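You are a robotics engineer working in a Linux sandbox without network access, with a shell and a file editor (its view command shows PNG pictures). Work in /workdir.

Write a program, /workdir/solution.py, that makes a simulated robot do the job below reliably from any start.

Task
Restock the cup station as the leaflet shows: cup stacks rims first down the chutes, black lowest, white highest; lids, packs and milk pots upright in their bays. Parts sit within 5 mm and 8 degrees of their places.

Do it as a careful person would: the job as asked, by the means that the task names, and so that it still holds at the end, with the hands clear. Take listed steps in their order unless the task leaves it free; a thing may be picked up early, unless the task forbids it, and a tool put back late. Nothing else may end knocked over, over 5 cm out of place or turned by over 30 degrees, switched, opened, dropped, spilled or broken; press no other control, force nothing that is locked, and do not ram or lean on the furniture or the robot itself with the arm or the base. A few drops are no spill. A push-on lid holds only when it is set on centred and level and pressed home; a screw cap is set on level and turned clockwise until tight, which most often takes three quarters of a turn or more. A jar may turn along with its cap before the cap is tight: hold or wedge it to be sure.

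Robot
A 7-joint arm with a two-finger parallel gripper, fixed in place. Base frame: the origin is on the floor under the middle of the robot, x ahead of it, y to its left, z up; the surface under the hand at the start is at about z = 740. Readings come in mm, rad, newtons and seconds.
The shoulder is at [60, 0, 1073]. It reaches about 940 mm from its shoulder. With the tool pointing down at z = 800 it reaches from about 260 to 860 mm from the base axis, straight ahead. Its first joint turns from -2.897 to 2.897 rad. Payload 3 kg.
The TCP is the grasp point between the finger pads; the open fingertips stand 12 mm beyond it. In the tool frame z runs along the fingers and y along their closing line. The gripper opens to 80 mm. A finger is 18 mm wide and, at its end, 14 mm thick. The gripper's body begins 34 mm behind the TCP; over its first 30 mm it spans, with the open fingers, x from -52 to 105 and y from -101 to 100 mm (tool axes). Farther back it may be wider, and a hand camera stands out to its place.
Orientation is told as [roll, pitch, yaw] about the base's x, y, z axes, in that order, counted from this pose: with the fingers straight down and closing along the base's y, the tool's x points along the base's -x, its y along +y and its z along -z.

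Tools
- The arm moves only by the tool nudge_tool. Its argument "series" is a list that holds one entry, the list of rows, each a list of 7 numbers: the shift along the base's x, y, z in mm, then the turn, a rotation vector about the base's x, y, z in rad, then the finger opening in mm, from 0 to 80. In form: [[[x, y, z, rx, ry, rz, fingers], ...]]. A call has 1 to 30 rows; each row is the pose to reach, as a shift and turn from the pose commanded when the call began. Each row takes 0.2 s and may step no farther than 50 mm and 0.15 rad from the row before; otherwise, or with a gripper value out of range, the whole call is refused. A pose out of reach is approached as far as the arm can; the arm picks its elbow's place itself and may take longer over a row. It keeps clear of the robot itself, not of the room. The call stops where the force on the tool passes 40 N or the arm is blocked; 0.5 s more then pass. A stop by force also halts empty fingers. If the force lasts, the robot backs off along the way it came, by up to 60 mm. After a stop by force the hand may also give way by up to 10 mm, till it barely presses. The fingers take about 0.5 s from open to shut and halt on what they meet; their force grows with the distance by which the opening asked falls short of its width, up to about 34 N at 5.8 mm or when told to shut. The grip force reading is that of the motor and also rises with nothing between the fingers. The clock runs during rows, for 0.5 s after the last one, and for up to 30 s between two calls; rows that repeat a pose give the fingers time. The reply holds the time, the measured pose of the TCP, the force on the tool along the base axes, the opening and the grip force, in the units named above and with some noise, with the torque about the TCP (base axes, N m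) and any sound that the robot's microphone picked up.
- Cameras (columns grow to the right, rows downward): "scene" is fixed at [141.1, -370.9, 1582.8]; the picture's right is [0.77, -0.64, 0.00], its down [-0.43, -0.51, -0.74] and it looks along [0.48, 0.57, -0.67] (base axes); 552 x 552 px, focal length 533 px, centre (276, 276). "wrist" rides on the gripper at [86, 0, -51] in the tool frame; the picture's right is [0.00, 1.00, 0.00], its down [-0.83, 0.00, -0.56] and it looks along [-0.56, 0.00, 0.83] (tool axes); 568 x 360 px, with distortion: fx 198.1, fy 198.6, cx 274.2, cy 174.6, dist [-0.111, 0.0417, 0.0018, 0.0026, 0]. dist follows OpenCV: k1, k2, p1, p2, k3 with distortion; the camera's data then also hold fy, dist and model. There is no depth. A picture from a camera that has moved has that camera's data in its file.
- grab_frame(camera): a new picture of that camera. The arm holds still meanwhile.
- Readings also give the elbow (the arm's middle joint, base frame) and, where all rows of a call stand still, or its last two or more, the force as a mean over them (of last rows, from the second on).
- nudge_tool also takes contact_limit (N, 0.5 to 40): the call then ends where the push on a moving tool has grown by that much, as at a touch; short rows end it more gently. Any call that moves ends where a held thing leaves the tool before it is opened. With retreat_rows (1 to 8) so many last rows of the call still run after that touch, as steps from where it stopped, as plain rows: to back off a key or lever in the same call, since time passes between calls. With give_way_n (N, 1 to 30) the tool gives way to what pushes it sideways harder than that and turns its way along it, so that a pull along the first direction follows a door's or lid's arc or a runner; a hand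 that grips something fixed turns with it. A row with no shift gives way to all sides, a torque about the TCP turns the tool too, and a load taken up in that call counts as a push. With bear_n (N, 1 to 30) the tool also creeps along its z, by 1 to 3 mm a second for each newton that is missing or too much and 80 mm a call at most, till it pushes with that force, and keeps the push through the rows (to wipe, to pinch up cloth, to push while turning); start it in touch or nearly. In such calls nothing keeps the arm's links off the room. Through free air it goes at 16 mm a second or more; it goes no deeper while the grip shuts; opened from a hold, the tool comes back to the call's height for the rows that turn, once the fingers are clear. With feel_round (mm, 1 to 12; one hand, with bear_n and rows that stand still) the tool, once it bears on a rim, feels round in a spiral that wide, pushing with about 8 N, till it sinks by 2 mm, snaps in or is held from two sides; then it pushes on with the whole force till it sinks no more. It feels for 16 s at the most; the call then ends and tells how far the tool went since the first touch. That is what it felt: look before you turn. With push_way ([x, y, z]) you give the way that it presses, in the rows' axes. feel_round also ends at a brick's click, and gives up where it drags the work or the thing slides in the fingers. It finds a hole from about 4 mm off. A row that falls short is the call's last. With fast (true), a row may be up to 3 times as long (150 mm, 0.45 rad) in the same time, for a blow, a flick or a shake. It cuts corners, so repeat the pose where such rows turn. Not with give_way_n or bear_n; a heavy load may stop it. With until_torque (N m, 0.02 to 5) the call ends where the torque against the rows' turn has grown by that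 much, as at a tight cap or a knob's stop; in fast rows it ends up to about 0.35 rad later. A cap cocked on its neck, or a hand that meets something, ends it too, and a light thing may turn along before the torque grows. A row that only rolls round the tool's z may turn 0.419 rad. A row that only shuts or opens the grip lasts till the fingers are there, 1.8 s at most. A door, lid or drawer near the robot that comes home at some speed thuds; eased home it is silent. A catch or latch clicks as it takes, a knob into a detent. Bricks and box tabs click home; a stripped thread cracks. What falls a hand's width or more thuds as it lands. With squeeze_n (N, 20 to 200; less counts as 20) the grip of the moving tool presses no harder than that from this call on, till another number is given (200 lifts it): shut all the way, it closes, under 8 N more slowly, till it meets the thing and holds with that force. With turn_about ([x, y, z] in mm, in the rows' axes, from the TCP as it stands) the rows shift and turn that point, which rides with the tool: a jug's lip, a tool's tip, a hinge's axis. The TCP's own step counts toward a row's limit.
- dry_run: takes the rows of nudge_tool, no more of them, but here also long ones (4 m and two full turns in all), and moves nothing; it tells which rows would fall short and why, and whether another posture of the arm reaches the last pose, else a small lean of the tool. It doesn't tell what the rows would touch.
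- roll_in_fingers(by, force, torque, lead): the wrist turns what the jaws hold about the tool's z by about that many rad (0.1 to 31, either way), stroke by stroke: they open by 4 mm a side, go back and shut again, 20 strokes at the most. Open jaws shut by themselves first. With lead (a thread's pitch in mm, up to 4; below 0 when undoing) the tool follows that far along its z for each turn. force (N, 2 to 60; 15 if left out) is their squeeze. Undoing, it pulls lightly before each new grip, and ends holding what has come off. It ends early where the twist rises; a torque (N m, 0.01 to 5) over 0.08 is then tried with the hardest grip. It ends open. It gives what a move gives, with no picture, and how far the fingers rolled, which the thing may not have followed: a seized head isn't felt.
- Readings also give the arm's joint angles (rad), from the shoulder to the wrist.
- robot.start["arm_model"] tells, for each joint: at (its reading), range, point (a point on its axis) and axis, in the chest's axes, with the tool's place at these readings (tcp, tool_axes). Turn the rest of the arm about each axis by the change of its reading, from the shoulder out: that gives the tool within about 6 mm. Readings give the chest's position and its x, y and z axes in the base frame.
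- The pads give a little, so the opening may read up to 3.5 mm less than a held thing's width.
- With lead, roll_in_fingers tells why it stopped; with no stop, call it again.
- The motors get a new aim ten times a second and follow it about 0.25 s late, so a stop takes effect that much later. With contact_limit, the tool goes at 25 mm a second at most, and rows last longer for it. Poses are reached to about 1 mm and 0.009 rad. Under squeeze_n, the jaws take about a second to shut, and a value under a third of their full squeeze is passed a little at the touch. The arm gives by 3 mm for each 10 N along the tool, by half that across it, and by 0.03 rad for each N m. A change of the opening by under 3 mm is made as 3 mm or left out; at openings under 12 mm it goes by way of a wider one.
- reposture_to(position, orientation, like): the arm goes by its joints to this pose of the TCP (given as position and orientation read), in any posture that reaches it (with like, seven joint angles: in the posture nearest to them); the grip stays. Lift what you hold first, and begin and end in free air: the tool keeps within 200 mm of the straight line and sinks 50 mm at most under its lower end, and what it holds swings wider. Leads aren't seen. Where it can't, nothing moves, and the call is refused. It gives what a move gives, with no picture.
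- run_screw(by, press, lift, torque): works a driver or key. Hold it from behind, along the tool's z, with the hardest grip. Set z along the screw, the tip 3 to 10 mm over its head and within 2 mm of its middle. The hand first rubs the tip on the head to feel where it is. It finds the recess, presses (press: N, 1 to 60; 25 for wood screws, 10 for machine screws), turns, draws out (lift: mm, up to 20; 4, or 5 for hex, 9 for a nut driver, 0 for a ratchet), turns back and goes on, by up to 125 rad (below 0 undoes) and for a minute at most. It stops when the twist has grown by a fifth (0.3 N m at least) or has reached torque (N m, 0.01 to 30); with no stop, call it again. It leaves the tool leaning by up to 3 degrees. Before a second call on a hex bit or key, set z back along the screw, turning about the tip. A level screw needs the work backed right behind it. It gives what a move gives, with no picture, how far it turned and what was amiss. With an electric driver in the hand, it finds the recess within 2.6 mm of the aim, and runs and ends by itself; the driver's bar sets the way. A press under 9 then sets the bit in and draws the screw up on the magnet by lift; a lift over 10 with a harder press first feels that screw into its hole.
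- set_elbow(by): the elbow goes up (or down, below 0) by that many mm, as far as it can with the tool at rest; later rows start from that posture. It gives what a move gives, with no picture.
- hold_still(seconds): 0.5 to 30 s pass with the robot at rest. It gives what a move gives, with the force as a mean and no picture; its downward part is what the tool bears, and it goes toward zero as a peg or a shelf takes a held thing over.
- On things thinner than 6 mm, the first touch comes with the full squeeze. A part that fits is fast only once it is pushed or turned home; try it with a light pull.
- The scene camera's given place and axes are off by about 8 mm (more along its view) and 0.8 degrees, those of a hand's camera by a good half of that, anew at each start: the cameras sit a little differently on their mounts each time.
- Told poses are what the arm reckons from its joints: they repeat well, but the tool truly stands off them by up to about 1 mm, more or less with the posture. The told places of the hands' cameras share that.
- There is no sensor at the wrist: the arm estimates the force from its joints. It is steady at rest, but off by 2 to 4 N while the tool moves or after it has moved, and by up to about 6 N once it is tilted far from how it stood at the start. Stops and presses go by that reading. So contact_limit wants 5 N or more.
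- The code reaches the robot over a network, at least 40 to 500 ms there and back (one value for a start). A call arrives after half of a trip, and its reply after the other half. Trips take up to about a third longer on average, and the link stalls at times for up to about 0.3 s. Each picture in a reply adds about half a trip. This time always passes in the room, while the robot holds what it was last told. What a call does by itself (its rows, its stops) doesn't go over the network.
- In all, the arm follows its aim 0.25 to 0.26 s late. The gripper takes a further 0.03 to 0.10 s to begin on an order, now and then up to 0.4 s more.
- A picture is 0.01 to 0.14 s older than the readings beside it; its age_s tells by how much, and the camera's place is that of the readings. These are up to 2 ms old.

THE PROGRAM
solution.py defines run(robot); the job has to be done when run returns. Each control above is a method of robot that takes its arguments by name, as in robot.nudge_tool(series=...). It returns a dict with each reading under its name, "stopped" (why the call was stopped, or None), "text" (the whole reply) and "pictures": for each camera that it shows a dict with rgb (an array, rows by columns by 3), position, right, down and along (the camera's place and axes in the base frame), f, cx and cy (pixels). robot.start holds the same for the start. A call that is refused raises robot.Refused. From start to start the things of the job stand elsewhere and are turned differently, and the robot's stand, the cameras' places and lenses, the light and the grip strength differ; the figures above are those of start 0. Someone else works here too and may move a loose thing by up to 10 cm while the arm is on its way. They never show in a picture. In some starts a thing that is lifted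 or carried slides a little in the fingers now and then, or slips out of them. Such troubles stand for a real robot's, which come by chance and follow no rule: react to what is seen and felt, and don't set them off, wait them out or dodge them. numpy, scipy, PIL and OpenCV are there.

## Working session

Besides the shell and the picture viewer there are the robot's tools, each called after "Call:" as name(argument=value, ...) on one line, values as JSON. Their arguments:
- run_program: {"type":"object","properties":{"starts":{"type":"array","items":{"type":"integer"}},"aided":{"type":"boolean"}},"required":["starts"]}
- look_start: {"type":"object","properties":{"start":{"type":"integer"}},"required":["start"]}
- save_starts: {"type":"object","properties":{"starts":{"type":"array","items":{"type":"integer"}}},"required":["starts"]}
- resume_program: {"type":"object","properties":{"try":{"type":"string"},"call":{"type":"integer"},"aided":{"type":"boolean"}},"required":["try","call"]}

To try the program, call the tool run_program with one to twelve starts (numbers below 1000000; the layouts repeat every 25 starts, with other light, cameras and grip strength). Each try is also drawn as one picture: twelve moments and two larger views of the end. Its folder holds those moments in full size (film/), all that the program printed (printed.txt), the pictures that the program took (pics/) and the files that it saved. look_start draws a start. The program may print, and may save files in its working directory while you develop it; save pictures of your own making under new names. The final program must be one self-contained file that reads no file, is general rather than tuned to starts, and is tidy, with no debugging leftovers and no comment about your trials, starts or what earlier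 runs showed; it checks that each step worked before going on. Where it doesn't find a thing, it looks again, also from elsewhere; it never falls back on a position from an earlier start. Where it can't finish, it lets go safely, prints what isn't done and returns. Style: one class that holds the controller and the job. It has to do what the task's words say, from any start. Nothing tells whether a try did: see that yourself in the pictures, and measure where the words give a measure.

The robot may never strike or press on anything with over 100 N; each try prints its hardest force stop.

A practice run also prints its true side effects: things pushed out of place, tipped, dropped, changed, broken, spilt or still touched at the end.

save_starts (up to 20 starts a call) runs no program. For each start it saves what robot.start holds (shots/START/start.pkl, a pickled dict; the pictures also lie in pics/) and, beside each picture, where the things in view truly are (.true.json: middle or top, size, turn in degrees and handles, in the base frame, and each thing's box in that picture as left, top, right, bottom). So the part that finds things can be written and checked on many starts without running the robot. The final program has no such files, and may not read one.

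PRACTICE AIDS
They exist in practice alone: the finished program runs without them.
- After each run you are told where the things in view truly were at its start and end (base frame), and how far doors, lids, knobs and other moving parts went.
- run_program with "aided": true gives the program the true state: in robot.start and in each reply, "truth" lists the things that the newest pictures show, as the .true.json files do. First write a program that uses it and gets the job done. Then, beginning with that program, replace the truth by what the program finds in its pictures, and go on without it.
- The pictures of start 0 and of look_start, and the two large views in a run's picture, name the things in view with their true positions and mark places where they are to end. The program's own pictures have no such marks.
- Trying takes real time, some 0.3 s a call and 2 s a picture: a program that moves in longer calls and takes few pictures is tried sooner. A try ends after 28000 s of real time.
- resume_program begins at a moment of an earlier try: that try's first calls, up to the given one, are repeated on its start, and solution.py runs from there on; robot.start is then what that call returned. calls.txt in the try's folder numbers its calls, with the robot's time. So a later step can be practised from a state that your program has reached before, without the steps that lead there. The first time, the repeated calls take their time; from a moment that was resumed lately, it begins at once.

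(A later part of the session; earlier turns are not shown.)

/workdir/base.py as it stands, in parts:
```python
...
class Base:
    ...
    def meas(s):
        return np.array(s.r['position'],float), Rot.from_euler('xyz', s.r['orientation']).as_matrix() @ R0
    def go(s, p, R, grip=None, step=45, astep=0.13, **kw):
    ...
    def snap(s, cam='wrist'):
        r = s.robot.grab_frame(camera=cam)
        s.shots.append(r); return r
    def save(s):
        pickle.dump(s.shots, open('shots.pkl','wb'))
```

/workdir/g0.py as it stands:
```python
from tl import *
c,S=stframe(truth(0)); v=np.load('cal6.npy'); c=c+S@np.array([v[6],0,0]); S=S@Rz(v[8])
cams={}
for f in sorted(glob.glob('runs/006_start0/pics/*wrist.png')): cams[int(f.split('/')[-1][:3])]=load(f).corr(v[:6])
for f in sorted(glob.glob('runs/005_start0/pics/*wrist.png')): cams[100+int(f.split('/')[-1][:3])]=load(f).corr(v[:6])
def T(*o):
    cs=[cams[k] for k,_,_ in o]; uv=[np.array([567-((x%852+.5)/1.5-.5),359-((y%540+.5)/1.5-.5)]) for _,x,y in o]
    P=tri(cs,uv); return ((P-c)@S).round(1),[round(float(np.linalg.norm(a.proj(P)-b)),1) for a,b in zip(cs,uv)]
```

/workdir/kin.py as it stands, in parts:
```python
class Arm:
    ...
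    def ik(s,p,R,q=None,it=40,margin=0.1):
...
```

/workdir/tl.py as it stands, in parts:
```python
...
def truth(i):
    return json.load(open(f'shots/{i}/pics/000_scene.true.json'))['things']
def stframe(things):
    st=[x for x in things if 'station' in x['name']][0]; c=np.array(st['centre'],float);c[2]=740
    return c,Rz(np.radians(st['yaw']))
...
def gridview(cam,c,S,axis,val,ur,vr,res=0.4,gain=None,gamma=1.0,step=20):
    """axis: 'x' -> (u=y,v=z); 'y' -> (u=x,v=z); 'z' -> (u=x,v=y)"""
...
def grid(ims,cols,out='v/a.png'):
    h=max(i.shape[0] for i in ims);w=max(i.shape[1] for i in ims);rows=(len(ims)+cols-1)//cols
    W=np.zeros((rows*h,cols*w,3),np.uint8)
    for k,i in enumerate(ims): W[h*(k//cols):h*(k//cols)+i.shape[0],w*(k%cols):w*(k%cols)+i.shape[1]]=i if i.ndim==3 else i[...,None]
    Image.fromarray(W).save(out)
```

View /workdir/v/a.png

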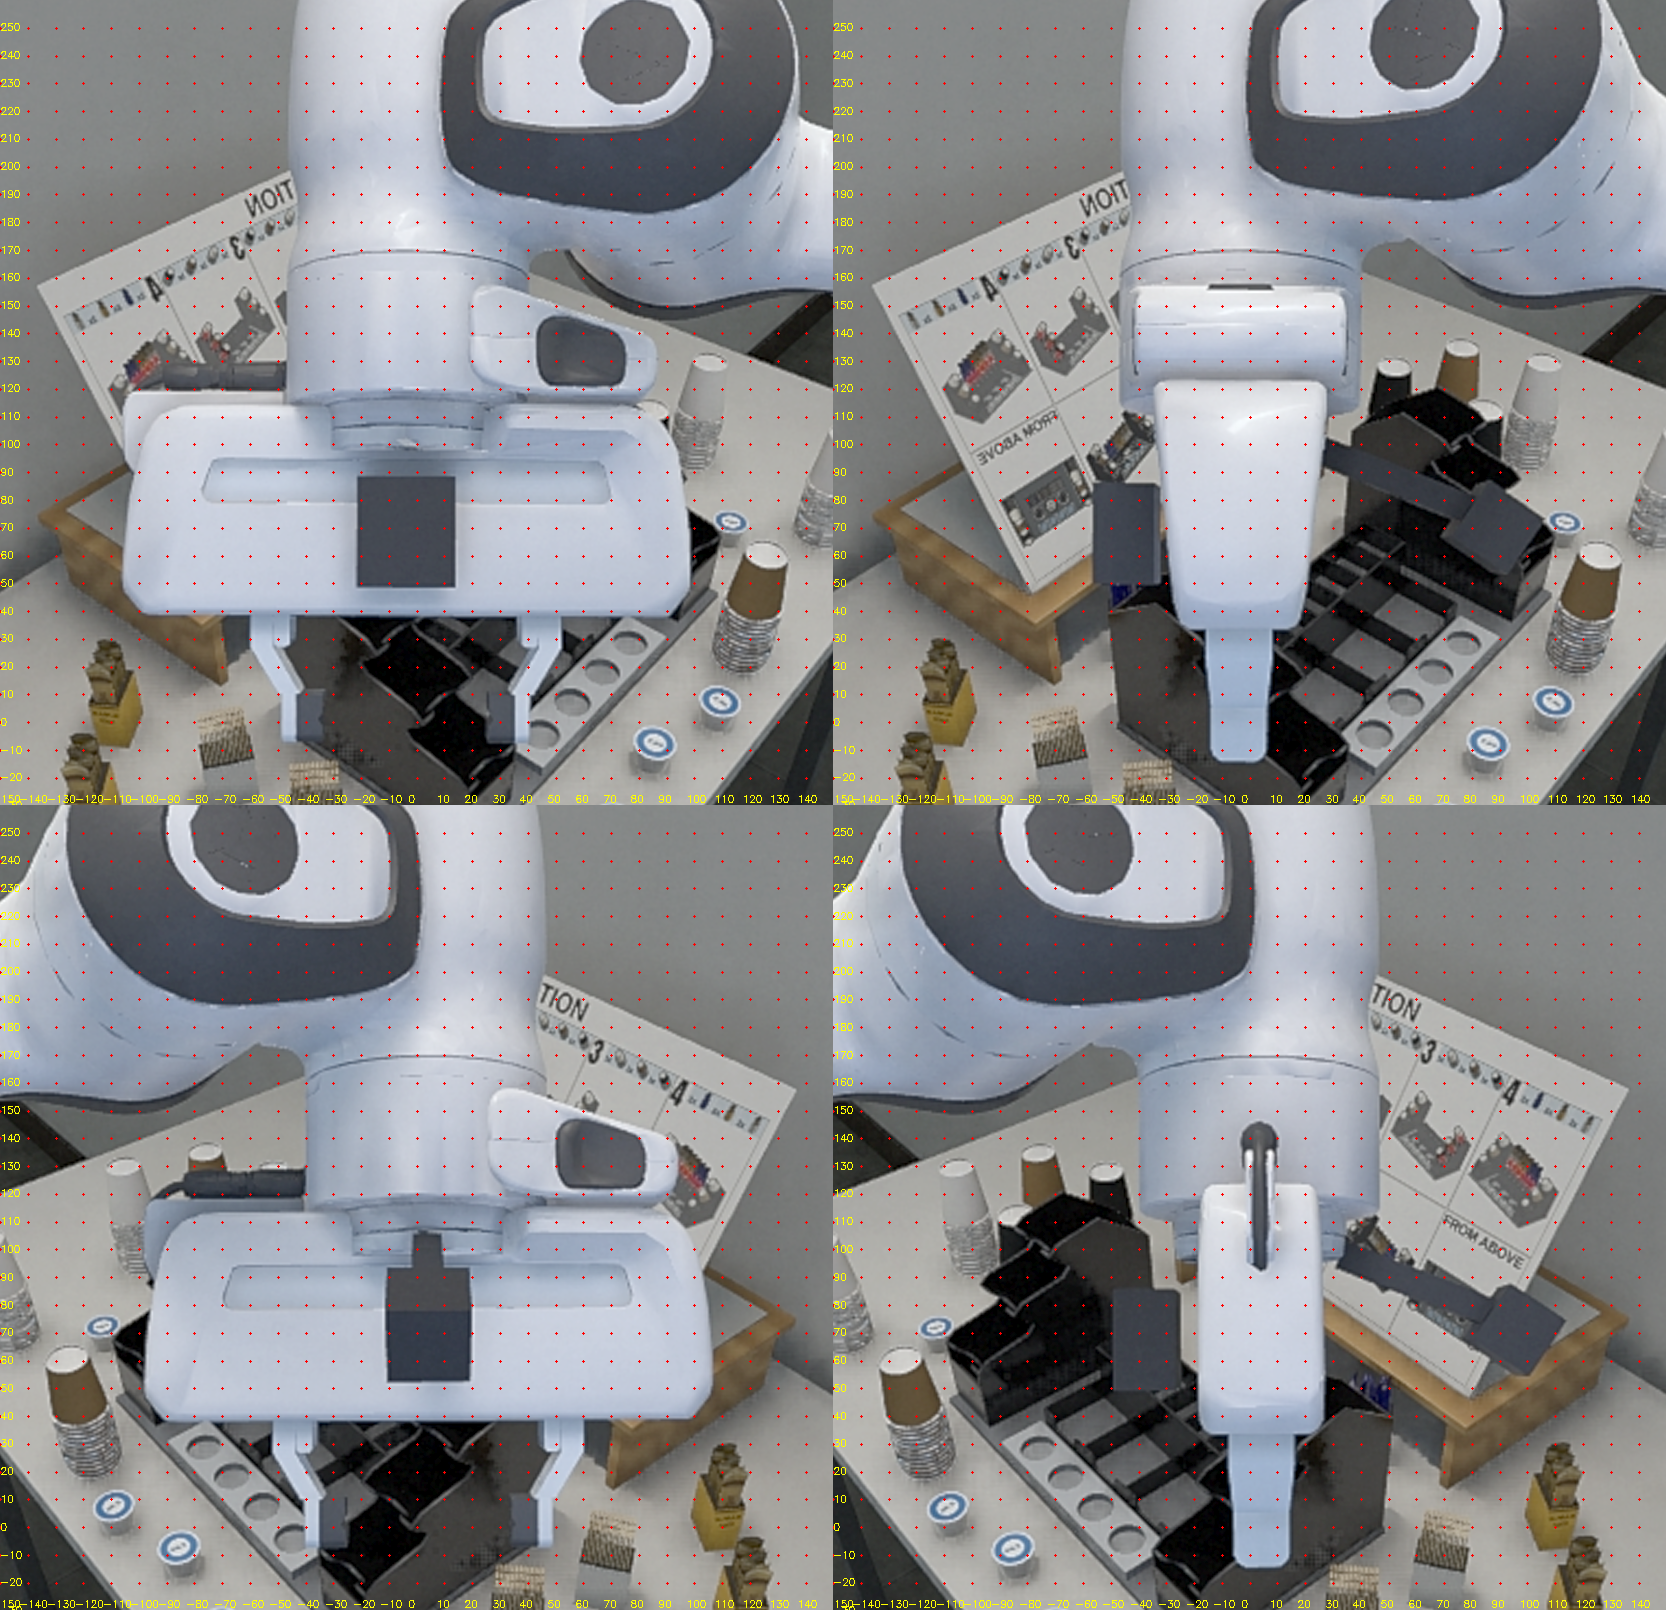

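```bash
cd /workdir && cat > col.py <<'EOF'
import numpy as np
from scipy.spatial.transform import Rotation as Rot
R0 = np.diag([-1.0, 1.0, -1.0])
def Rz(a): return Rot.from_rotvec([0,0,a]).as_matrix()
def Rx(a): return Rot.from_rotvec([a,0,0]).as_matrix()
def Ry(a): return Rot.from_rotvec([0,a,0]).as_matrix()
def loft(secs, step):
    """sections (back, x0,x1,y0,y1) -> surface points in the tool frame"""
    secs=np.array(secs,float); out=[]
    bs=np.unique(np.r_[np.linspace(secs[0,0],secs[-1,0],int(np.ceil((secs[-1,0]-secs[0,0])/step))+1),secs[:,0]])
    for b in bs:
        x0,x1,y0,y1=[np.interp(b,secs[:,0],secs[:,k]) for k in range(1,5)]
        X,Y=np.meshgrid(np.linspace(x0,x1,int(np.ceil((x1-x0)/step))+1),np.linspace(y0,y1,int(np.ceil((y1-y0)/step))+1))
        keep=np.ones(X.shape,bool)
        if bs[0]<b<bs[-1]: keep[1:-1,1:-1]=False
        out.append(np.c_[X[keep],Y[keep],np.full(keep.sum(),-b)])
    return np.vstack(out)
def body(step=6):
    return np.vstack([loft([(35,-18,18,-94,94),(46,-21,21,-101,100),(75,-27,27,-103,100),(120,-32,32,-104,92)],step),
      loft([(46,-52,-28,-16,16),(82,-52,-28,-16,16)],step), loft([(44,78,98,-15,15),(60,68,106,-15,15),(80,50,102,-15,15),(100,28,50,-6,6)],step),
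      loft([(110,-44,44,-50,88),(165,-44,44,-50,88)],2*step)])
def fingers(w,step=5):
    f=loft([(-12,-9,9,0,14),(7,-9,9,0,14),(24,-10.5,10.5,8,26),(35,-10.5,10.5,8,26)],step)+[0,w/2,0]
    return np.vstack([f,f*[1,-1,1]])
def box(P,lo,hi):
    lo=np.array(lo,float);hi=np.array(hi,float); q=np.abs(P-(lo+hi)/2)-(hi-lo)/2
    return np.linalg.norm(np.maximum(q,0),axis=-1)+np.minimum(q.max(-1),0)
def cyl(P,c,a,r,h):
    d=P-c; t=d@a; q=np.stack([np.linalg.norm(d-t[...,None]*a,axis=-1)-r,np.abs(t-h/2)-h/2],-1)
    return np.linalg.norm(np.maximum(q,0),axis=-1)+np.minimum(q.max(-1),0)
EOF
cat > t7.py <<'EOF'
from col import *
B=body(4)
def env(P):
    A=P.copy(); A[...,0]=np.abs(A[...,0])
    return {'tower':np.minimum.reduce([box(A,(141.5,-104,0),(208,110,98)),box(A,(141.5,-55,0),(208,110,146)),box(A,(141.5,-7,0),(208,110,194))]),
     'cup':cyl(A,np.array([175,-20,35.]),np.array([0,-.707,.707]),28,136),
     'packbay':box(P,(-106,10,0),(106,65,77)),'packs':box(P,(-104,14,0),(104,61,146)),
     'lidwall':np.minimum.reduce([box(P,(-105,-60,0),(105,-57.5,36.5)),box(A,(33.5,-60,0),(35.5,10,36.5)),box(A,(102.5,-60,0),(105,10,36.5))]),
     'plate':box(P,(-105,-109,0),(105,-62,20.5)),'base':box(P,(-210,-111,0),(210,111,8))}
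out=[]
for al in range(30,91,5):
  for psi in range(24,46,2):
    for off in (0,4,7):
      for zt in (46,50,54):
        R=Rz(np.radians(90-psi))@Ry(-np.radians(al))@Rz(np.pi)@R0
        h=R[:,2].copy();h[2]=0;h/=np.linalg.norm(h)
        p=np.array([68.5,-24,zt])-off*h
        P=np.vstack([B,fingers(68)])@R.T+p
        d={k:v.min().round(1) for k,v in env(P).items()}
        out.append((min(d.values()),al,psi,off,zt,d))
for zt in (46,50,54):
  for off in (0,4,7):
    for o in sorted([o for o in out if o[3]==off and o[4]==zt],key=lambda o:-o[0])[:2]: print(o[:5],{k:float(v) for k,v in o[5].items() if v<12})
EOF
python3 t7.py
```

```text
(np.float64(-1.7), 60, 28, 0, 46) {'tower': -1.5, 'cup': 8.4, 'packbay': -1.7, 'packs': 2.3, 'lidwall': -1.0, 'plate': 3.5}
(np.float64(-2.2), 65, 28, 0, 46) {'tower': 0.1, 'cup': 11.8, 'packbay': -1.5, 'packs': 2.5, 'lidwall': -1.0, 'plate': -2.2, 'base': 10.3}
(np.float64(-0.4), 60, 30, 4, 46) {'tower': 3.1, 'packbay': 0.6, 'packs': 4.6, 'lidwall': -0.4, 'plate': 3.5}
(np.float64(-0.7), 50, 32, 4, 46) {'tower': 1.8, 'cup': 10.7, 'packbay': -0.7, 'packs': 3.3, 'lidwall': -0.5}
(np.float64(-0.4), 55, 30, 7, 46) {'tower': 2.7, 'packbay': 3.1, 'packs': 7.1, 'lidwall': -0.4, 'plate': 9.3}
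(np.float64(-0.4), 60, 32, 7, 46) {'tower': 7.7, 'packbay': 1.9, 'packs': 5.9, 'lidwall': -0.4, 'plate': 3.5}
(np.float64(-1.5), 65, 28, 0, 50) {'tower': 0.1, 'cup': 10.5, 'packbay': -1.5, 'packs': 2.5, 'lidwall': 0.3, 'plate': 1.8}
(np.float64(-1.7), 60, 28, 0, 50) {'tower': -1.5, 'cup': 7.2, 'packbay': -1.7, 'packs': 2.3, 'lidwall': 0.4, 'plate': 7.5}
(np.float64(0.3), 65, 28, 4, 50) {'tower': 2.0, 'packbay': 2.0, 'packs': 6.0, 'lidwall': 0.3, 'plate': 1.8}
(np.float64(0.3), 65, 30, 4, 50) {'tower': 5.1, 'packbay': 0.8, 'packs': 4.8, 'lidwall': 0.3, 'plate': 1.8}
(np.float64(0.4), 65, 32, 7, 50) {'tower': 9.6, 'packbay': 2.1, 'packs': 6.1, 'lidwall': 0.4, 'plate': 1.8}
(np.float64(0.3), 65, 26, 7, 50) {'tower': 0.6, 'packbay': 6.1, 'packs': 10.1, 'lidwall': 0.3, 'plate': 1.8}
(np.float64(-1.1), 70, 26, 0, 54) {'tower': -1.1, 'cup': 9.0, 'packbay': 0.1, 'packs': 4.1, 'lidwall': 4.9, 'plate': 0.4}
(np.float64(-1.2), 70, 28, 0, 54) {'tower': 1.6, 'cup': 11.8, 'packbay': -1.2, 'packs': 2.8, 'lidwall': 4.9, 'plate': 0.4}
(np.float64(2.0), 65, 28, 4, 54) {'tower': 2.0, 'packbay': 2.0, 'packs': 6.0, 'lidwall': 4.3, 'plate': 5.8}
(np.float64(0.8), 65, 30, 4, 54) {'tower': 5.1, 'packbay': 0.8, 'packs': 4.8, 'lidwall': 4.3, 'plate': 5.8}
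(np.float64(3.8), 65, 28, 7, 54) {'tower': 3.8, 'packbay': 4.7, 'packs': 8.7, 'lidwall': 4.3, 'plate': 5.8}
(np.float64(3.3), 65, 30, 7, 54) {'tower': 6.7, 'packbay': 3.3, 'packs': 7.3, 'lidwall': 4.3, 'plate': 5.8}
```

```bash
cd /workdir && cat > t7.py <<'EOF'
from col import *
from scipy.optimize import minimize
B=body(6); B=B[(B[:,2]>-90)]; F=fingers(67); H=np.vstack([B,F])
def env(P,lid=False):
    A=P.copy(); A[...,0]=np.abs(A[...,0])
    return {'tower':np.minimum.reduce([box(A,(142,-104,0),(208,110,98)),box(A,(142,-55,0),(208,110,146))]),
     'cup':cyl(A,np.array([175,-20,35.]),np.array([0,-.707,.707]),28,136),
     'packbay':box(P,(-106,10,0),(106,65,77)),'packs':box(P,(-104,14.5,0),(104,61,146)),
     'lidwall':np.minimum.reduce([box(P,(-105,-60,0),(105,-57.5,36.5)),box(A,(33.5,-60,0),(35.5,10,36.5)),box(A,(102.5,-60,0),(105,10,36.5))]),
     'plate':box(P,(-105,-109,0),(105,-62,20.5))}
a=np.arange(24)*np.pi/12; L=np.array([(30.5*np.cos(t),30.5*np.sin(t),z) for t in a for z in np.linspace(0,38,12)])
def geo(x,al,be,drop,off):
    psi,az,X,Y=x; Q=Rot.from_rotvec(np.radians(be)*np.array([np.sin(az),-np.cos(az),0])).as_matrix()
    o=np.array([X,Y,8+drop+30.5*np.sin(np.radians(be))])
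    Rg=Rz(np.pi/2-psi); R=Q@Rg@Ry(-np.radians(al))@Rz(np.pi)@R0
    p=o+Q@(Rg@np.array([-off,0,0])+[0,0,39])
    return {k:v.min() for k,v in env(H@R.T+p).items()},min(v.min() for v in env(L@Q.T+o).values())
for al in (0,20,35,50):
  for be in (0,6,12,18):
    for drop in (6,15):
        f=lambda x:(lambda g:-min(g[0].values())+5*max(0,1.2-g[1]))(geo(x,al,be,drop,5))
        r=min((minimize(f,[p0,0.3,68,-24],method='Nelder-Mead',options=dict(maxfev=200,initial_simplex=np.array([p0,0.3,68,-24])+np.vstack([np.zeros(4),np.diag([.1,.3,1,1])]))) for p0 in (0.4,)),key=lambda r:r.fun)
        g=geo(r.x,al,be,drop,5)
        print(al,be,drop,'clear',round(-r.fun,1),np.degrees(r.x[:2]).round(),r.x[2:].round(1),{k:round(float(v),1) for k,v in g[0].items() if v<8},round(g[1],1))
EOF
time python3 t7.py
```

```text
0 0 6 clear -21.0 [22. 24.] [ 68.  -23.2] {'tower': -16.4, 'cup': -7.3, 'packbay': 5.5, 'packs': -21.0, 'lidwall': 4.5} 2.0
0 0 15 clear -19.2 [21.  6.] [ 70.8 -21.7] {'tower': -18.1, 'cup': -6.4, 'packbay': 7.9, 'packs': -19.2} 1.2
0 6 6 clear -22.0 [25. 15.] [ 70.4 -24.5] {'tower': -6.8, 'cup': 1.1, 'packbay': 5.7, 'packs': -22.0, 'lidwall': 4.2} 1.7
0 6 15 clear -21.2 [16. 37.] [ 68.3 -21.6] {'tower': -15.9, 'cup': 0.9, 'packs': -21.2} 1.2
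0 12 6 clear -14.5 [33. 78.] [ 67.9 -21.6] {'tower': -8.5, 'cup': -9.5, 'packs': -14.5, 'lidwall': 4.6} 1.2
0 12 15 clear -10.8 [32. 80.] [ 70.1 -23.6] {'tower': -3.5, 'cup': -10.8, 'packs': -10.8} 1.2
0 18 6 clear -31.5 [27.  3.] [ 67.3 -23.2] {'packbay': -8.2, 'packs': -22.9, 'lidwall': 4.5} -0.5
0 18 15 clear -10.4 [16. 80.] [ 67.5 -23. ] {'tower': -5.6, 'cup': -9.1, 'packs': -10.4} 1.3
20 0 6 clear -14.1 [33. 41.] [ 70.8 -25.8] {'tower': -6.0, 'cup': -6.4, 'packbay': 3.5, 'packs': -14.1, 'lidwall': 2.1} 1.2
20 0 15 clear -14.3 [32. 45.] [ 67.9 -25.2] {'tower': 0.6, 'cup': -1.7, 'packbay': 3.5, 'packs': -14.3} 1.8
20 6 6 clear -11.6 [31. 72.] [ 69.6 -23.9] {'tower': -5.4, 'cup': -4.5, 'packbay': 5.9, 'packs': -11.6, 'lidwall': 3.1} 1.2
20 6 15 clear -5.4 [30. 74.] [ 69.3 -23.8] {'tower': -0.6, 'cup': -3.6, 'packbay': 6.4, 'packs': -5.4} 2.0
20 12 6 clear -2.6 [34. 65.] [ 68.6 -21.1] {'tower': 1.1, 'cup': 3.7, 'packbay': 4.5, 'packs': -2.6, 'lidwall': 4.4} 1.2
20 12 15 clear 3.0 [32. 61.] [ 68.5 -24.1] {'tower': 5.1, 'cup': 3.0, 'packs': 3.0} 1.2
20 18 6 clear -2.4 [31. 58.] [ 66.6 -24.3] {'tower': 7.9, 'packs': 7.6, 'lidwall': 7.6} -0.8
20 18 15 clear 10.8 [29. 50.] [ 68.6 -24.2] {} 1.2
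35 0 6 clear -3.6 [30. 33.] [ 67.5 -25.7] {'tower': -1.8, 'cup': -0.1, 'packbay': 4.0, 'packs': -3.6, 'lidwall': 1.5} 1.3
35 0 15 clear -0.4 [29. 11.] [ 67.3 -22.9] {'tower': 0.3, 'cup': 0.9, 'packbay': 1.5, 'packs': -0.4} 1.3
35 6 6 clear 3.7 [32. 53.] [ 68.4 -24.1] {'tower': 3.7, 'cup': 7.4, 'packbay': 3.9, 'packs': 3.7, 'lidwall': 3.7} 1.2
35 6 15 clear 6.9 [27. 27.] [ 68.2 -25.3] {'tower': 7.0, 'cup': 6.9, 'packbay': 6.9, 'packs': 6.9} 1.2
35 12 6 clear 5.8 [32. 55.] [ 70.8 -22.7] {'tower': 5.8, 'packbay': 5.8, 'lidwall': 5.8} 1.2
35 12 15 clear 10.9 [23. 30.] [ 68.8 -24.8] {} 1.2
35 18 6 clear 4.4 [25. 62.] [ 59.4 -19.7] {} -0.0
35 18 15 clear 13.5 [24. 44.] [ 68.8 -24.3] {} 1.2
50 0 6 clear 1.9 [31. 16.] [ 67.9 -25.1] {'tower': 2.2, 'packbay': 2.0, 'packs': 6.5, 'lidwall': 1.9} 1.9
50 0 15 clear 3.5 [30. 74.] [ 67.2 -25.8] {'tower': 3.5, 'cup': 6.8, 'packbay': 3.5, 'packs': 8.0} 1.2
50 6 6 clear 4.8 [30. 60.] [ 69.2 -24. ] {'tower': 4.8, 'packbay': 4.8, 'lidwall': 4.8} 1.2
50 6 15 clear 7.3 [25. 18.] [ 68.4 -25.5] {'tower': 7.3, 'packbay': 7.4} 1.2
50 12 6 clear 7.2 [30. 59.] [ 70.7 -22.6] {'tower': 7.3, 'packbay': 7.2, 'lidwall': 7.2} 1.2
50 12 15 clear 10.8 [23. 30.] [ 68.8 -24.9] {} 1.2
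50 18 6 clear -2.3 [17. 46.] [ 64.7 -22.8] {'tower': 7.9, 'lidwall': 7.7, 'plate': 7.8} -0.8
50 18 15 clear 14.0 [23. 40.] [ 68.8 -24.4] {} 1.2
real	0m10.708s
user	0m10.778s
sys	0m0.052s
```

```bash
cd /workdir && cat > t4.py <<'EOF'
from g0 import *
ims=[]
for k,y,z in ((32,0,177),(30,0,177),(25,0,177),(32,-48,129),(28,-48,129),(25,-48,129),(32,-96,81),(23,-96,81),(19,-96,81)):
    Q=S@Rot.from_rotvec([-np.pi/4,0,0]).as_matrix()
    ims.append(gridview(cams[k],c+S@np.array([175,y-6,z]),Q,'z',0,(-50,50),(-30,50),0.18,gamma=0.5,step=10))
grid(ims,3)
EOF
python3 t4.py
```

```text
(no output)
```

View /workdir/v/a.png

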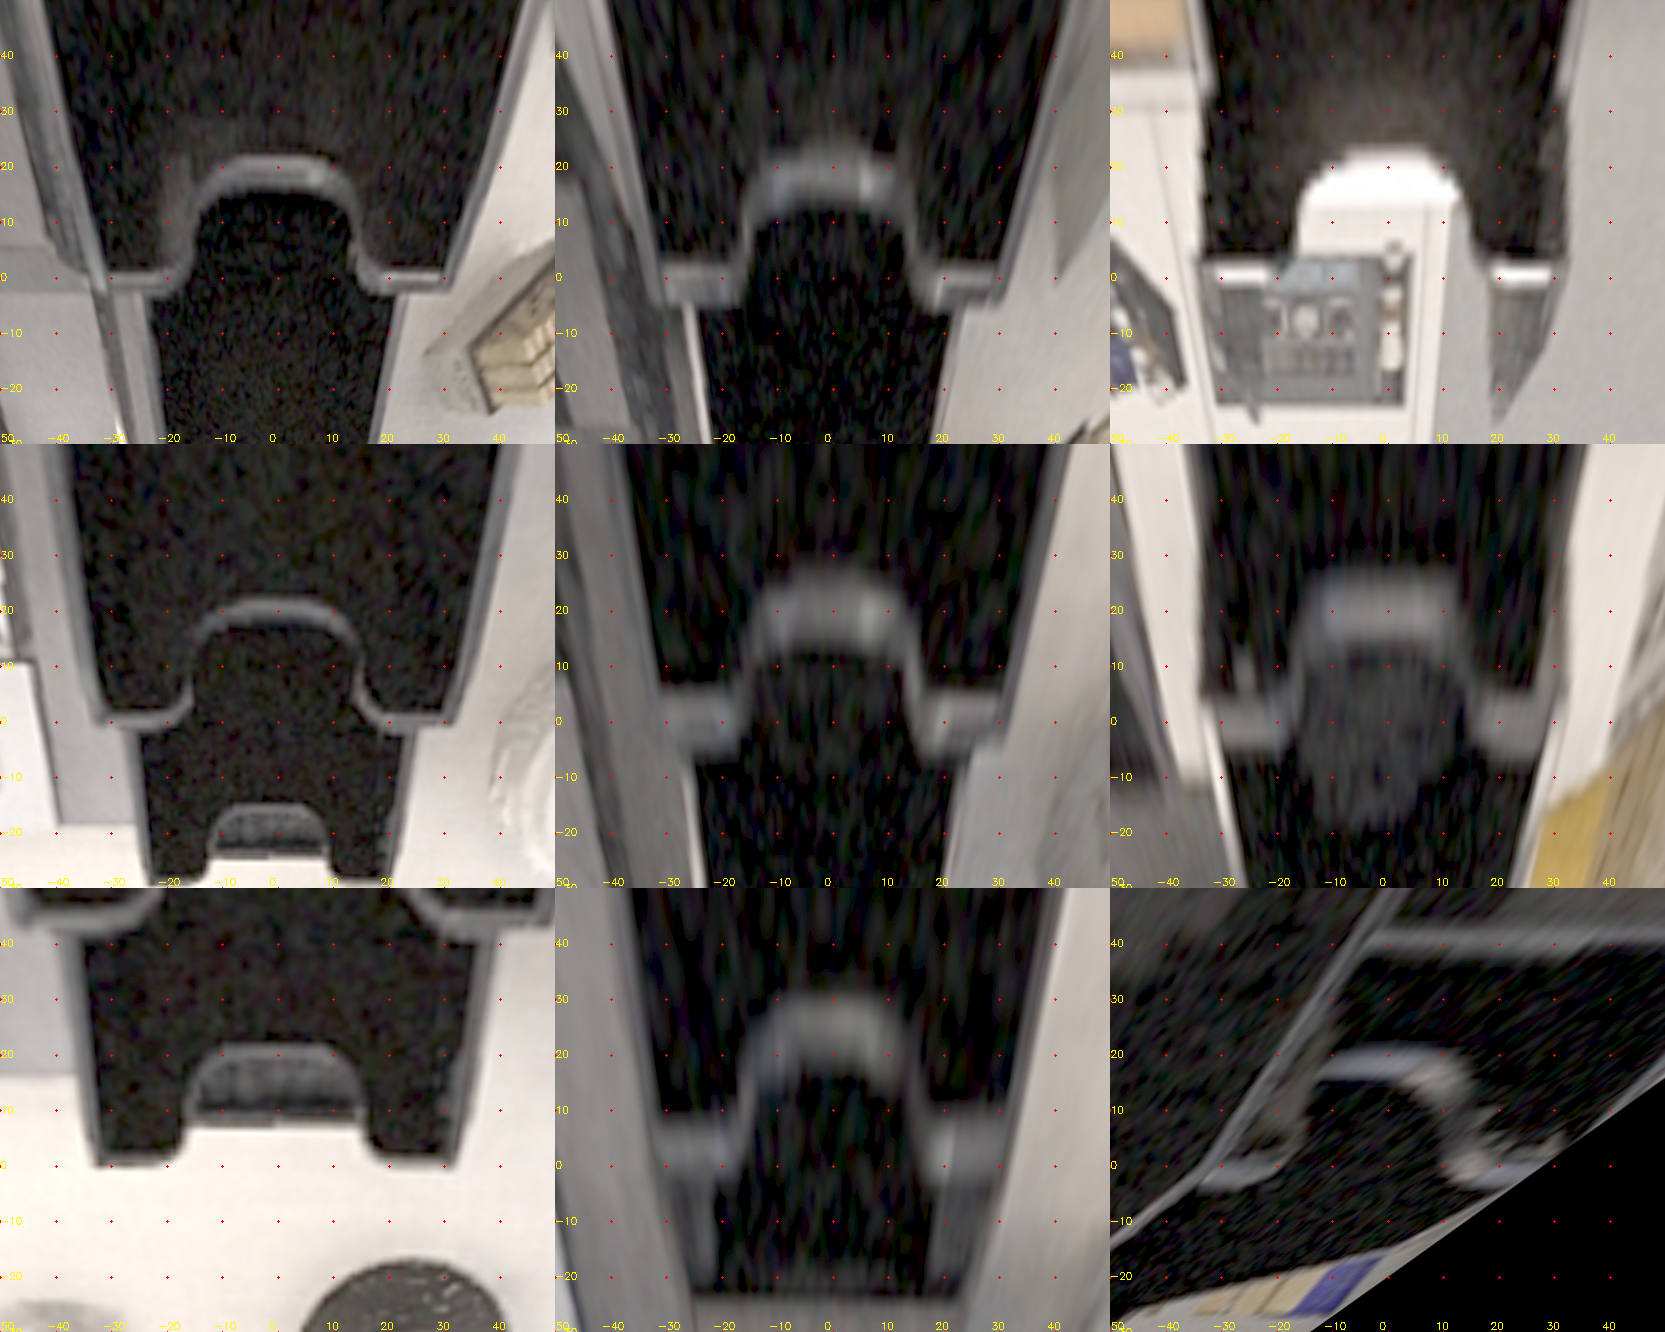

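```bash
cd /workdir && cat > t8.py <<'EOF'
from tl import *
im=np.full((820,1400,3),255,np.uint8)
def px(p): return (int(700+p[0]),int(260-p[1]*1.0)+30)
cv2.rectangle(im,px((-210,111)),px((210,-111)),(0,0,0),1)
col={'black espresso cup stack':(0,0,0),'brown espresso cup stack':(150,80,0),'white espresso cup stack':(160,160,160),'black espresso lid stack':(255,0,0),'white espresso lid stack':(255,150,150),'stirrer pack':(0,180,0),'sugar pack':(220,200,0),'coffee pack':(0,0,255)}
md=[]
for i in range(25):
    t=truth(i); c,S=stframe(t)
    P=np.array([x['centre'][:2] for x in t[1:]]); D=np.linalg.norm(P[:,None]-P,axis=2)+np.eye(len(P))*1e3; md.append(int(D.min()))
    for x in t[1:]:
        p=(np.array(x['centre'])-c)@S; cv2.circle(im,px(p),4,col[x['name']],-1)
    p=(np.array([60,0,0])-c)@S; cv2.putText(im,str(i),px((p[0],max(p[1],-520))),0,0.45,(200,0,200),1)
    print(i,p[:2].round(),end='; ')
for x in range(-600,601,100): cv2.putText(im,str(x),px((x,270)),0,0.4,(0,0,0),1)
for y in range(-500,201,100): cv2.putText(im,str(y),px((-690,y)),0,0.4,(0,0,0),1)
print(md); Image.fromarray(im).save('v/b.png')
EOF
python3 t8.py; cat > t4.py <<'EOF'
from g0 import *
def ob(p,yaw): return np.array([p[0],p[1],740.]),Rz(np.radians(yaw))
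ims=[]
for k,p,yaw,ax,val in ((39,(656,6),-145,'y',-22),(39,(656,6),-145,'x',14.5),(46,(720,-90),-39,'x',-14.5),(39,(715,-197),-161,'y',-22),(37,(573,-75),-90,'y',0),(19,(562-171.35,296-21.09),-90,'y',0)):
    o,Q=ob(p,yaw); ims.append(gridview(cams[k],o,Q,ax,val,(-45,45),(-15,115),0.17,gamma=0.6,step=10))
grid(ims,3)
EOF
python3 t4.py
```

```text
0 [ 296. -502.]; 1 [ 277. -466.]; 2 [ 192. -444.]; 3 [ 226. -486.]; 4 [ 260. -528.]; 5 [ 243. -499.]; 6 [  -7. -532.]; 7 [ 290. -474.]; 8 [-107. -532.]; 9 [ 150. -414.]; 10 [ 183. -511.]; 11 [ -64. -575.]; 12 [  -7. -532.]; 13 [ -40. -587.]; 14 [ 250. -414.]; 15 [ 131. -592.]; 16 [  -6. -571.]; 17 [ -29. -549.]; 18 [ 158. -410.]; 19 [   5. -602.]; 20 [ 231. -528.]; 21 [ 282. -433.]; 22 [ 200. -464.]; 23 [ 180. -456.]; 24 [ -76. -521.]; [87, 74, 81, 60, 61, 81, 66, 70, 90, 73, 80, 75, 83, 68, 85, 71, 82, 78, 90, 65, 65, 59, 64, 70, 76]
```

View /workdir/v/b.png

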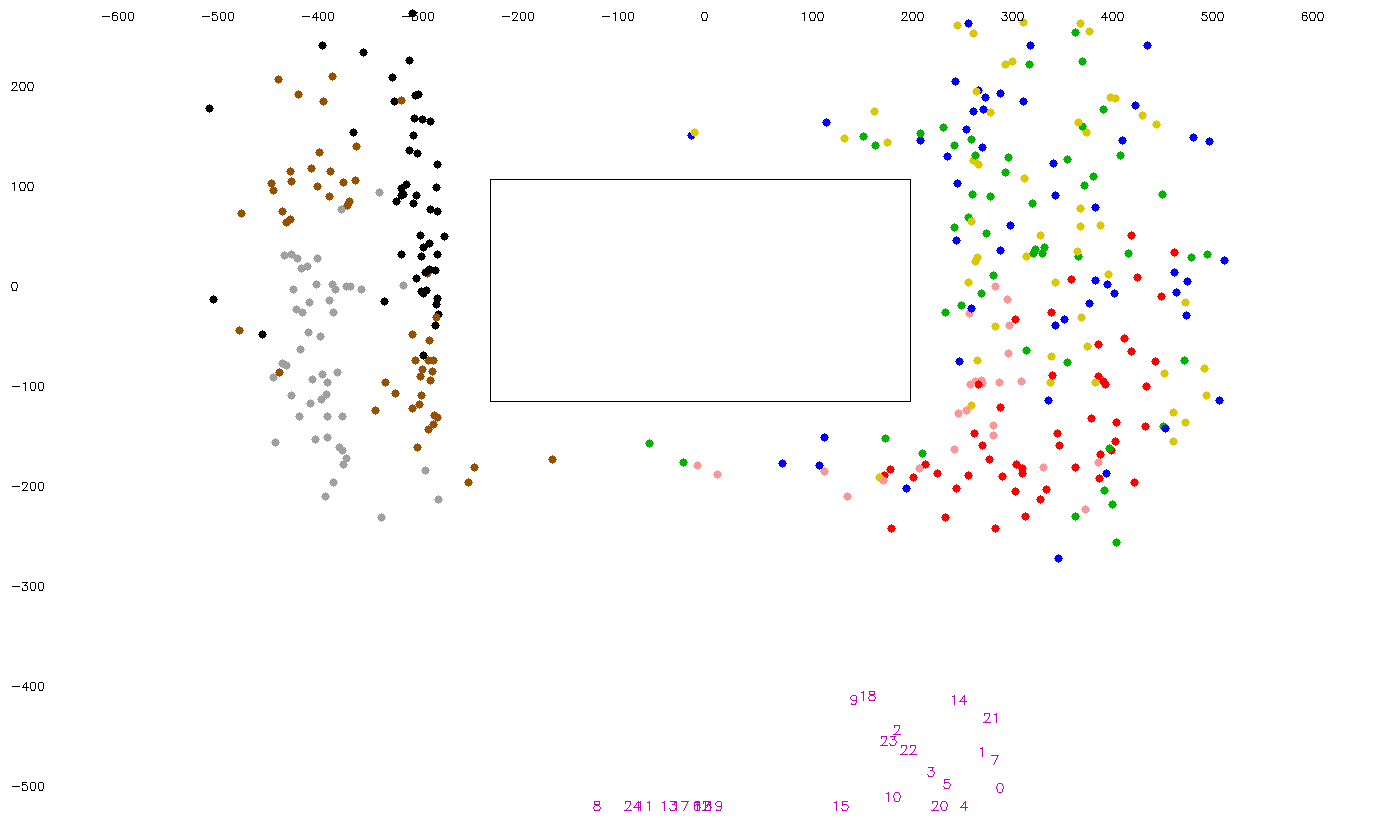

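View /workdir/v/a.png

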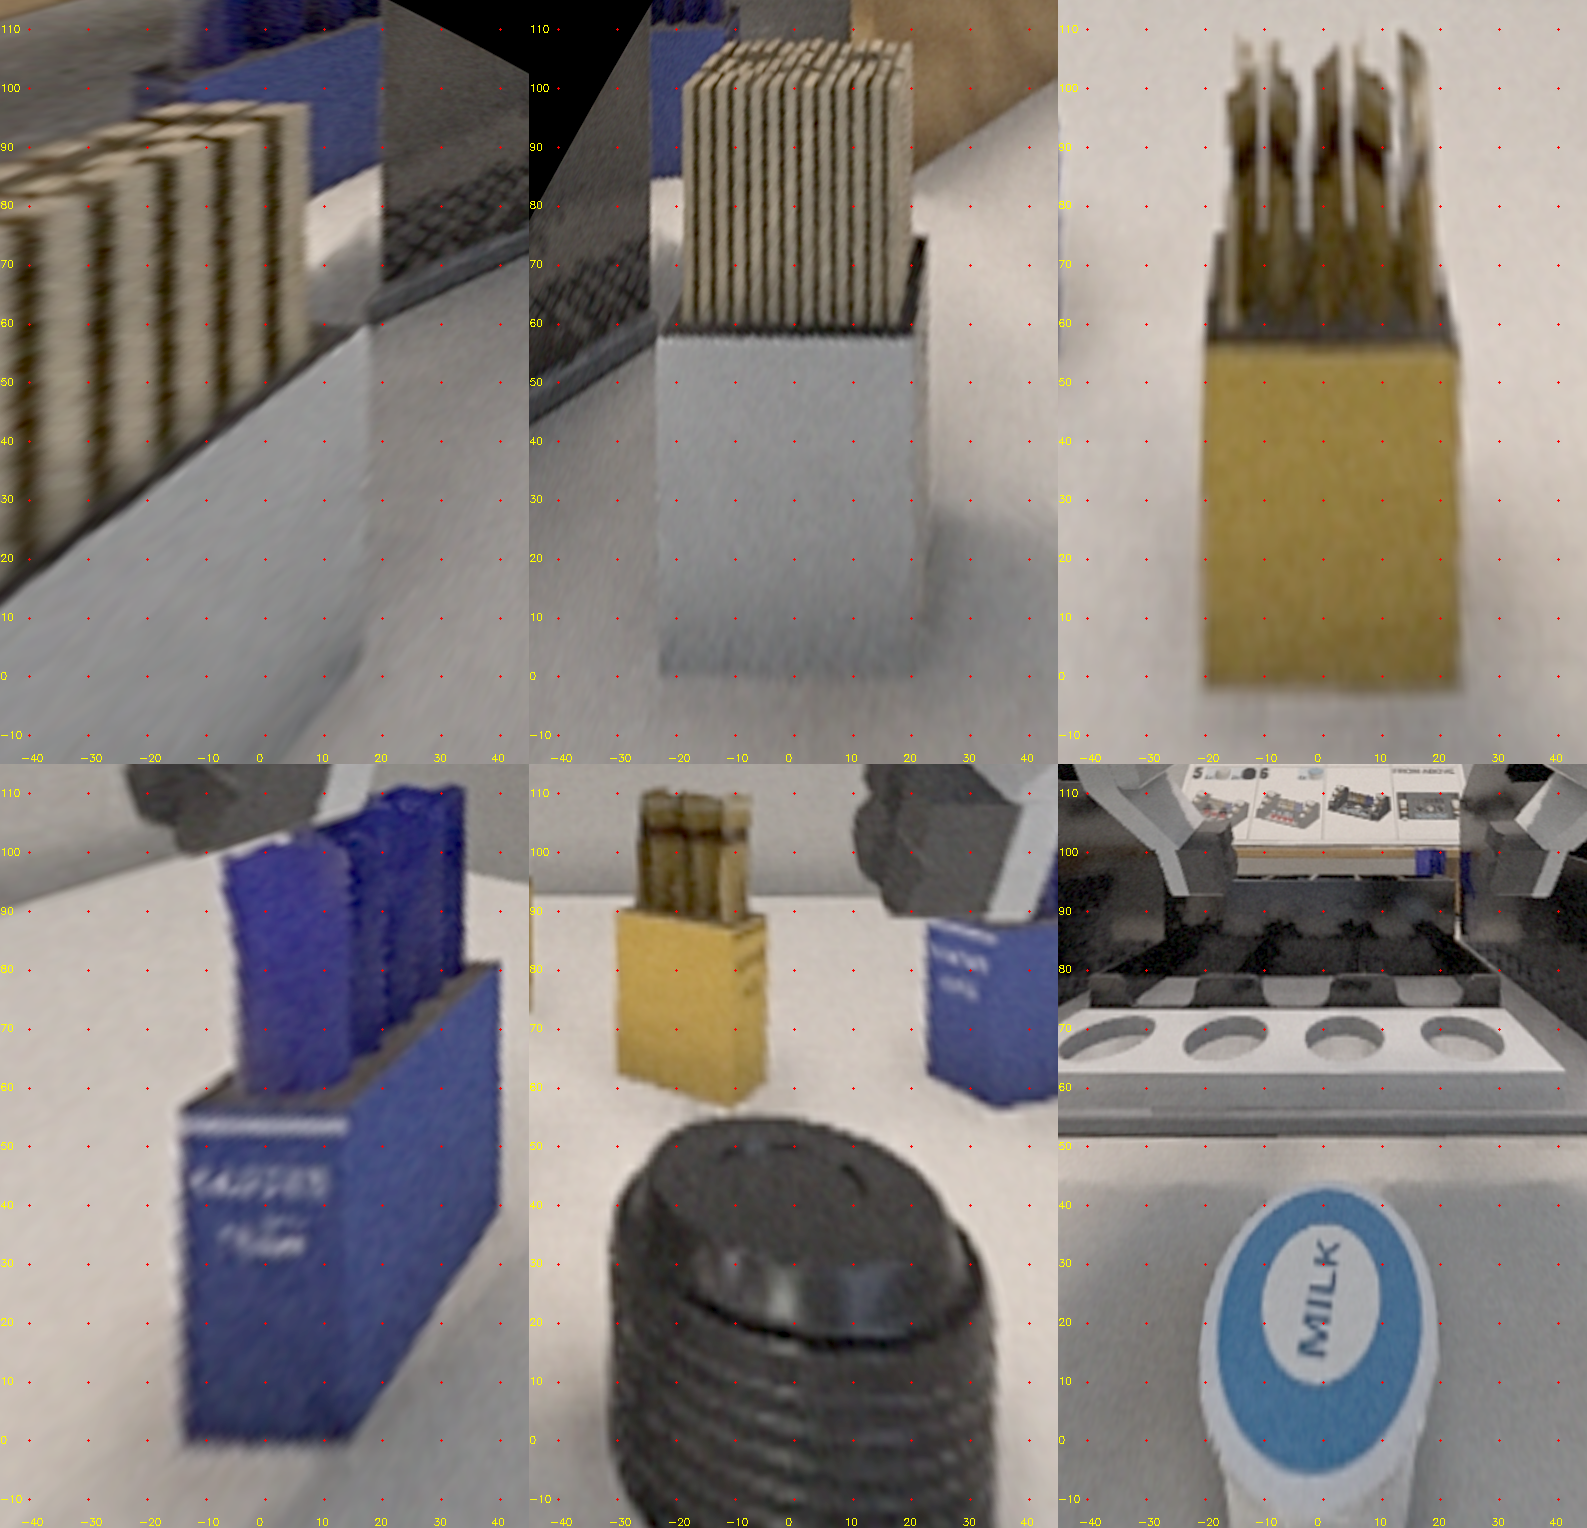

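```bash
cd /workdir && cat > exlib.py <<'EOF'
class Ex(Base):
    def __init__(s,robot):
        super().__init__(robot); s.arm=Arm(robot.start)
        s.S=Rz(np.radians(-90)+0.0045); s.c=np.array([562,297.24,740.])
    def rep(b,p,R):
        q,ok=b.arm.ik(np.array(p,float),R)
        if not ok[0]: print('NO IK',p); raise SystemExit
        b.r=b.robot.reposture_to(position=list(map(float,p)),orientation=list(map(float,Rot.from_matrix(R@R0).as_euler('xyz'))),like=list(map(float,q[0])))
        b.p,b.R=b.meas()
        if b.r['stopped']: print(b.r['text'])
    def up(b,z=1050): b.go([b.p[0],b.p[1],z],b.R)
    def fingers(b,w,**kw):
        b.grip=w; b.r=b.robot.nudge_tool(series=[[[0,0,0,0,0,0,w]]*2],**kw); return b.r['grip_width'],b.r['grip_force']
    def st(b,p): return b.c+b.S@np.array(p,float)
    def loc(b,p): return ((np.array(p)-b.c)@b.S).round(1)
    def tr(b,name,r=None):
        return [(b.loc(t['centre']).tolist(),t['yaw'],t['tilt']) for t in (r or b.r)['truth'] if name in t['name']]
    def push(b,d,lim=6):
        b.r=b.robot.nudge_tool(series=[[list(map(float,np.array(d)*k/10))+[0,0,0,b.grip] for k in range(1,11)]],contact_limit=lim)
        b.p,b.R=b.meas(); print('  push ->',b.loc(b.p),b.r['stopped'],b.r['wrist_force'],b.r['grip_width'])
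EOF
cat > ex4.py <<'EOF'
def run(robot):
    b=Ex(robot)
    def widths(name,xy,yaw,zs,op):
        R=Rz(np.radians(yaw))@R0; b.up(); b.rep([*xy,1050],R); b.fingers(op)
        for z in zs:
            b.go([*xy,740+z],R); w=b.fingers(0,squeeze_n=20); print(name,yaw,z,w,b.r['position'],b.r['wrist_force'])
            if z!=zs[-1]: b.fingers(op)
        return R
    # cup
    R=widths('cup',(393,444),0,(143,135,125,108,116),64)
    b.up(1100); b.snap(); print(b.robot.hold_still(seconds=1)['text'])
    a=b.S@np.array([0,-1,1])/2**.5; n=b.S@np.array([0,1,1])/2**.5
    R=b.S@Rz(np.pi/2)@Ry(-np.pi/4)@R0; L=b.st([174.3,-6,177])+31.5*n
    b.rep(L+a*130+[0,0,30],R); b.go(L+a*130,R); r=b.snap(); print('cup held',b.tr('brown',r),b.loc(b.p)); b.go(L+a*40,R); b.push(-a*35); b.snap(); b.fingers(58); b.go(L+a*130,R); r=b.snap(); print('cup',b.tr('brown',r))
    # lid
    R=widths('lid',(573,-75),90,(55,53,51,49,47,44,42),78)
    b.up(); b.snap(); R=b.S@Rz(np.pi/2)@R0; b.rep(b.st([0,-24,300]),R); b.go(b.st([0,-24,85]),R); b.snap(); b.go(b.st([0,-24,62]),R); b.push([0,0,-18]); b.fingers(70); b.go(b.st([0,-24,200]),R); r=b.snap(); print('lid',b.tr('lid',r))
    # packs
    widths('stir narrow',(656,6),-55,(105,95,82),55); b.fingers(55)
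    R=widths('stir',(656,6),35,(105,95,82),60)
    b.up(); b.snap(); R=b.S@Rz(np.pi)@R0; b.rep(b.st([-17.5,37.5,310]),R); b.go(b.st([-17.5,37.5,175]),R); b.snap(); b.go(b.st([-17.5,37.5,145]),R); b.push([0,0,-30]); b.fingers(55); b.go(b.st([-17.5,37.5,250]),R); r=b.snap(); print('stir',b.tr('stir',r))
    widths('sugar narrow',(720,-90),51,(105,95,82),55); b.fingers(55)
    R=widths('sugar',(720,-90),-39,(105,95,82),60)
    b.up(); b.snap(); R=b.S@Rz(np.pi)@R0; b.rep(b.st([-52.5,37.5,310]),R); b.go(b.st([-52.5,37.5,175]),R); b.snap(); b.go(b.st([-52.5,37.5,145]),R); b.push([0,0,-30]); b.fingers(55); b.go(b.st([-52.5,37.5,250]),R); r=b.snap(); print('sugar',b.tr('sugar',r))
    widths('coffee',(715,-197),19,(105,95,82),60); b.fingers(55)
    R=widths('pot',(562-171.35,296-21.09),0,(36,34,30,20,26),52)
    b.up(900); b.snap(); R=b.S@Rz(np.pi/2)@R0; b.go(b.st([25,-86,160]),R); b.go(b.st([25,-86,60]),R); b.snap(); b.go(b.st([25,-86,45]),R); b.push([0,0,-16]); b.fingers(48); b.go(b.st([25,-86,200]),R); r=b.snap(); print('pot',b.tr('pot',r))
    b.up(1150); b.snap('scene')
EOF
cat base.py kin.py exlib.py ex4.py > solution.py
```

```text
(no output)
```

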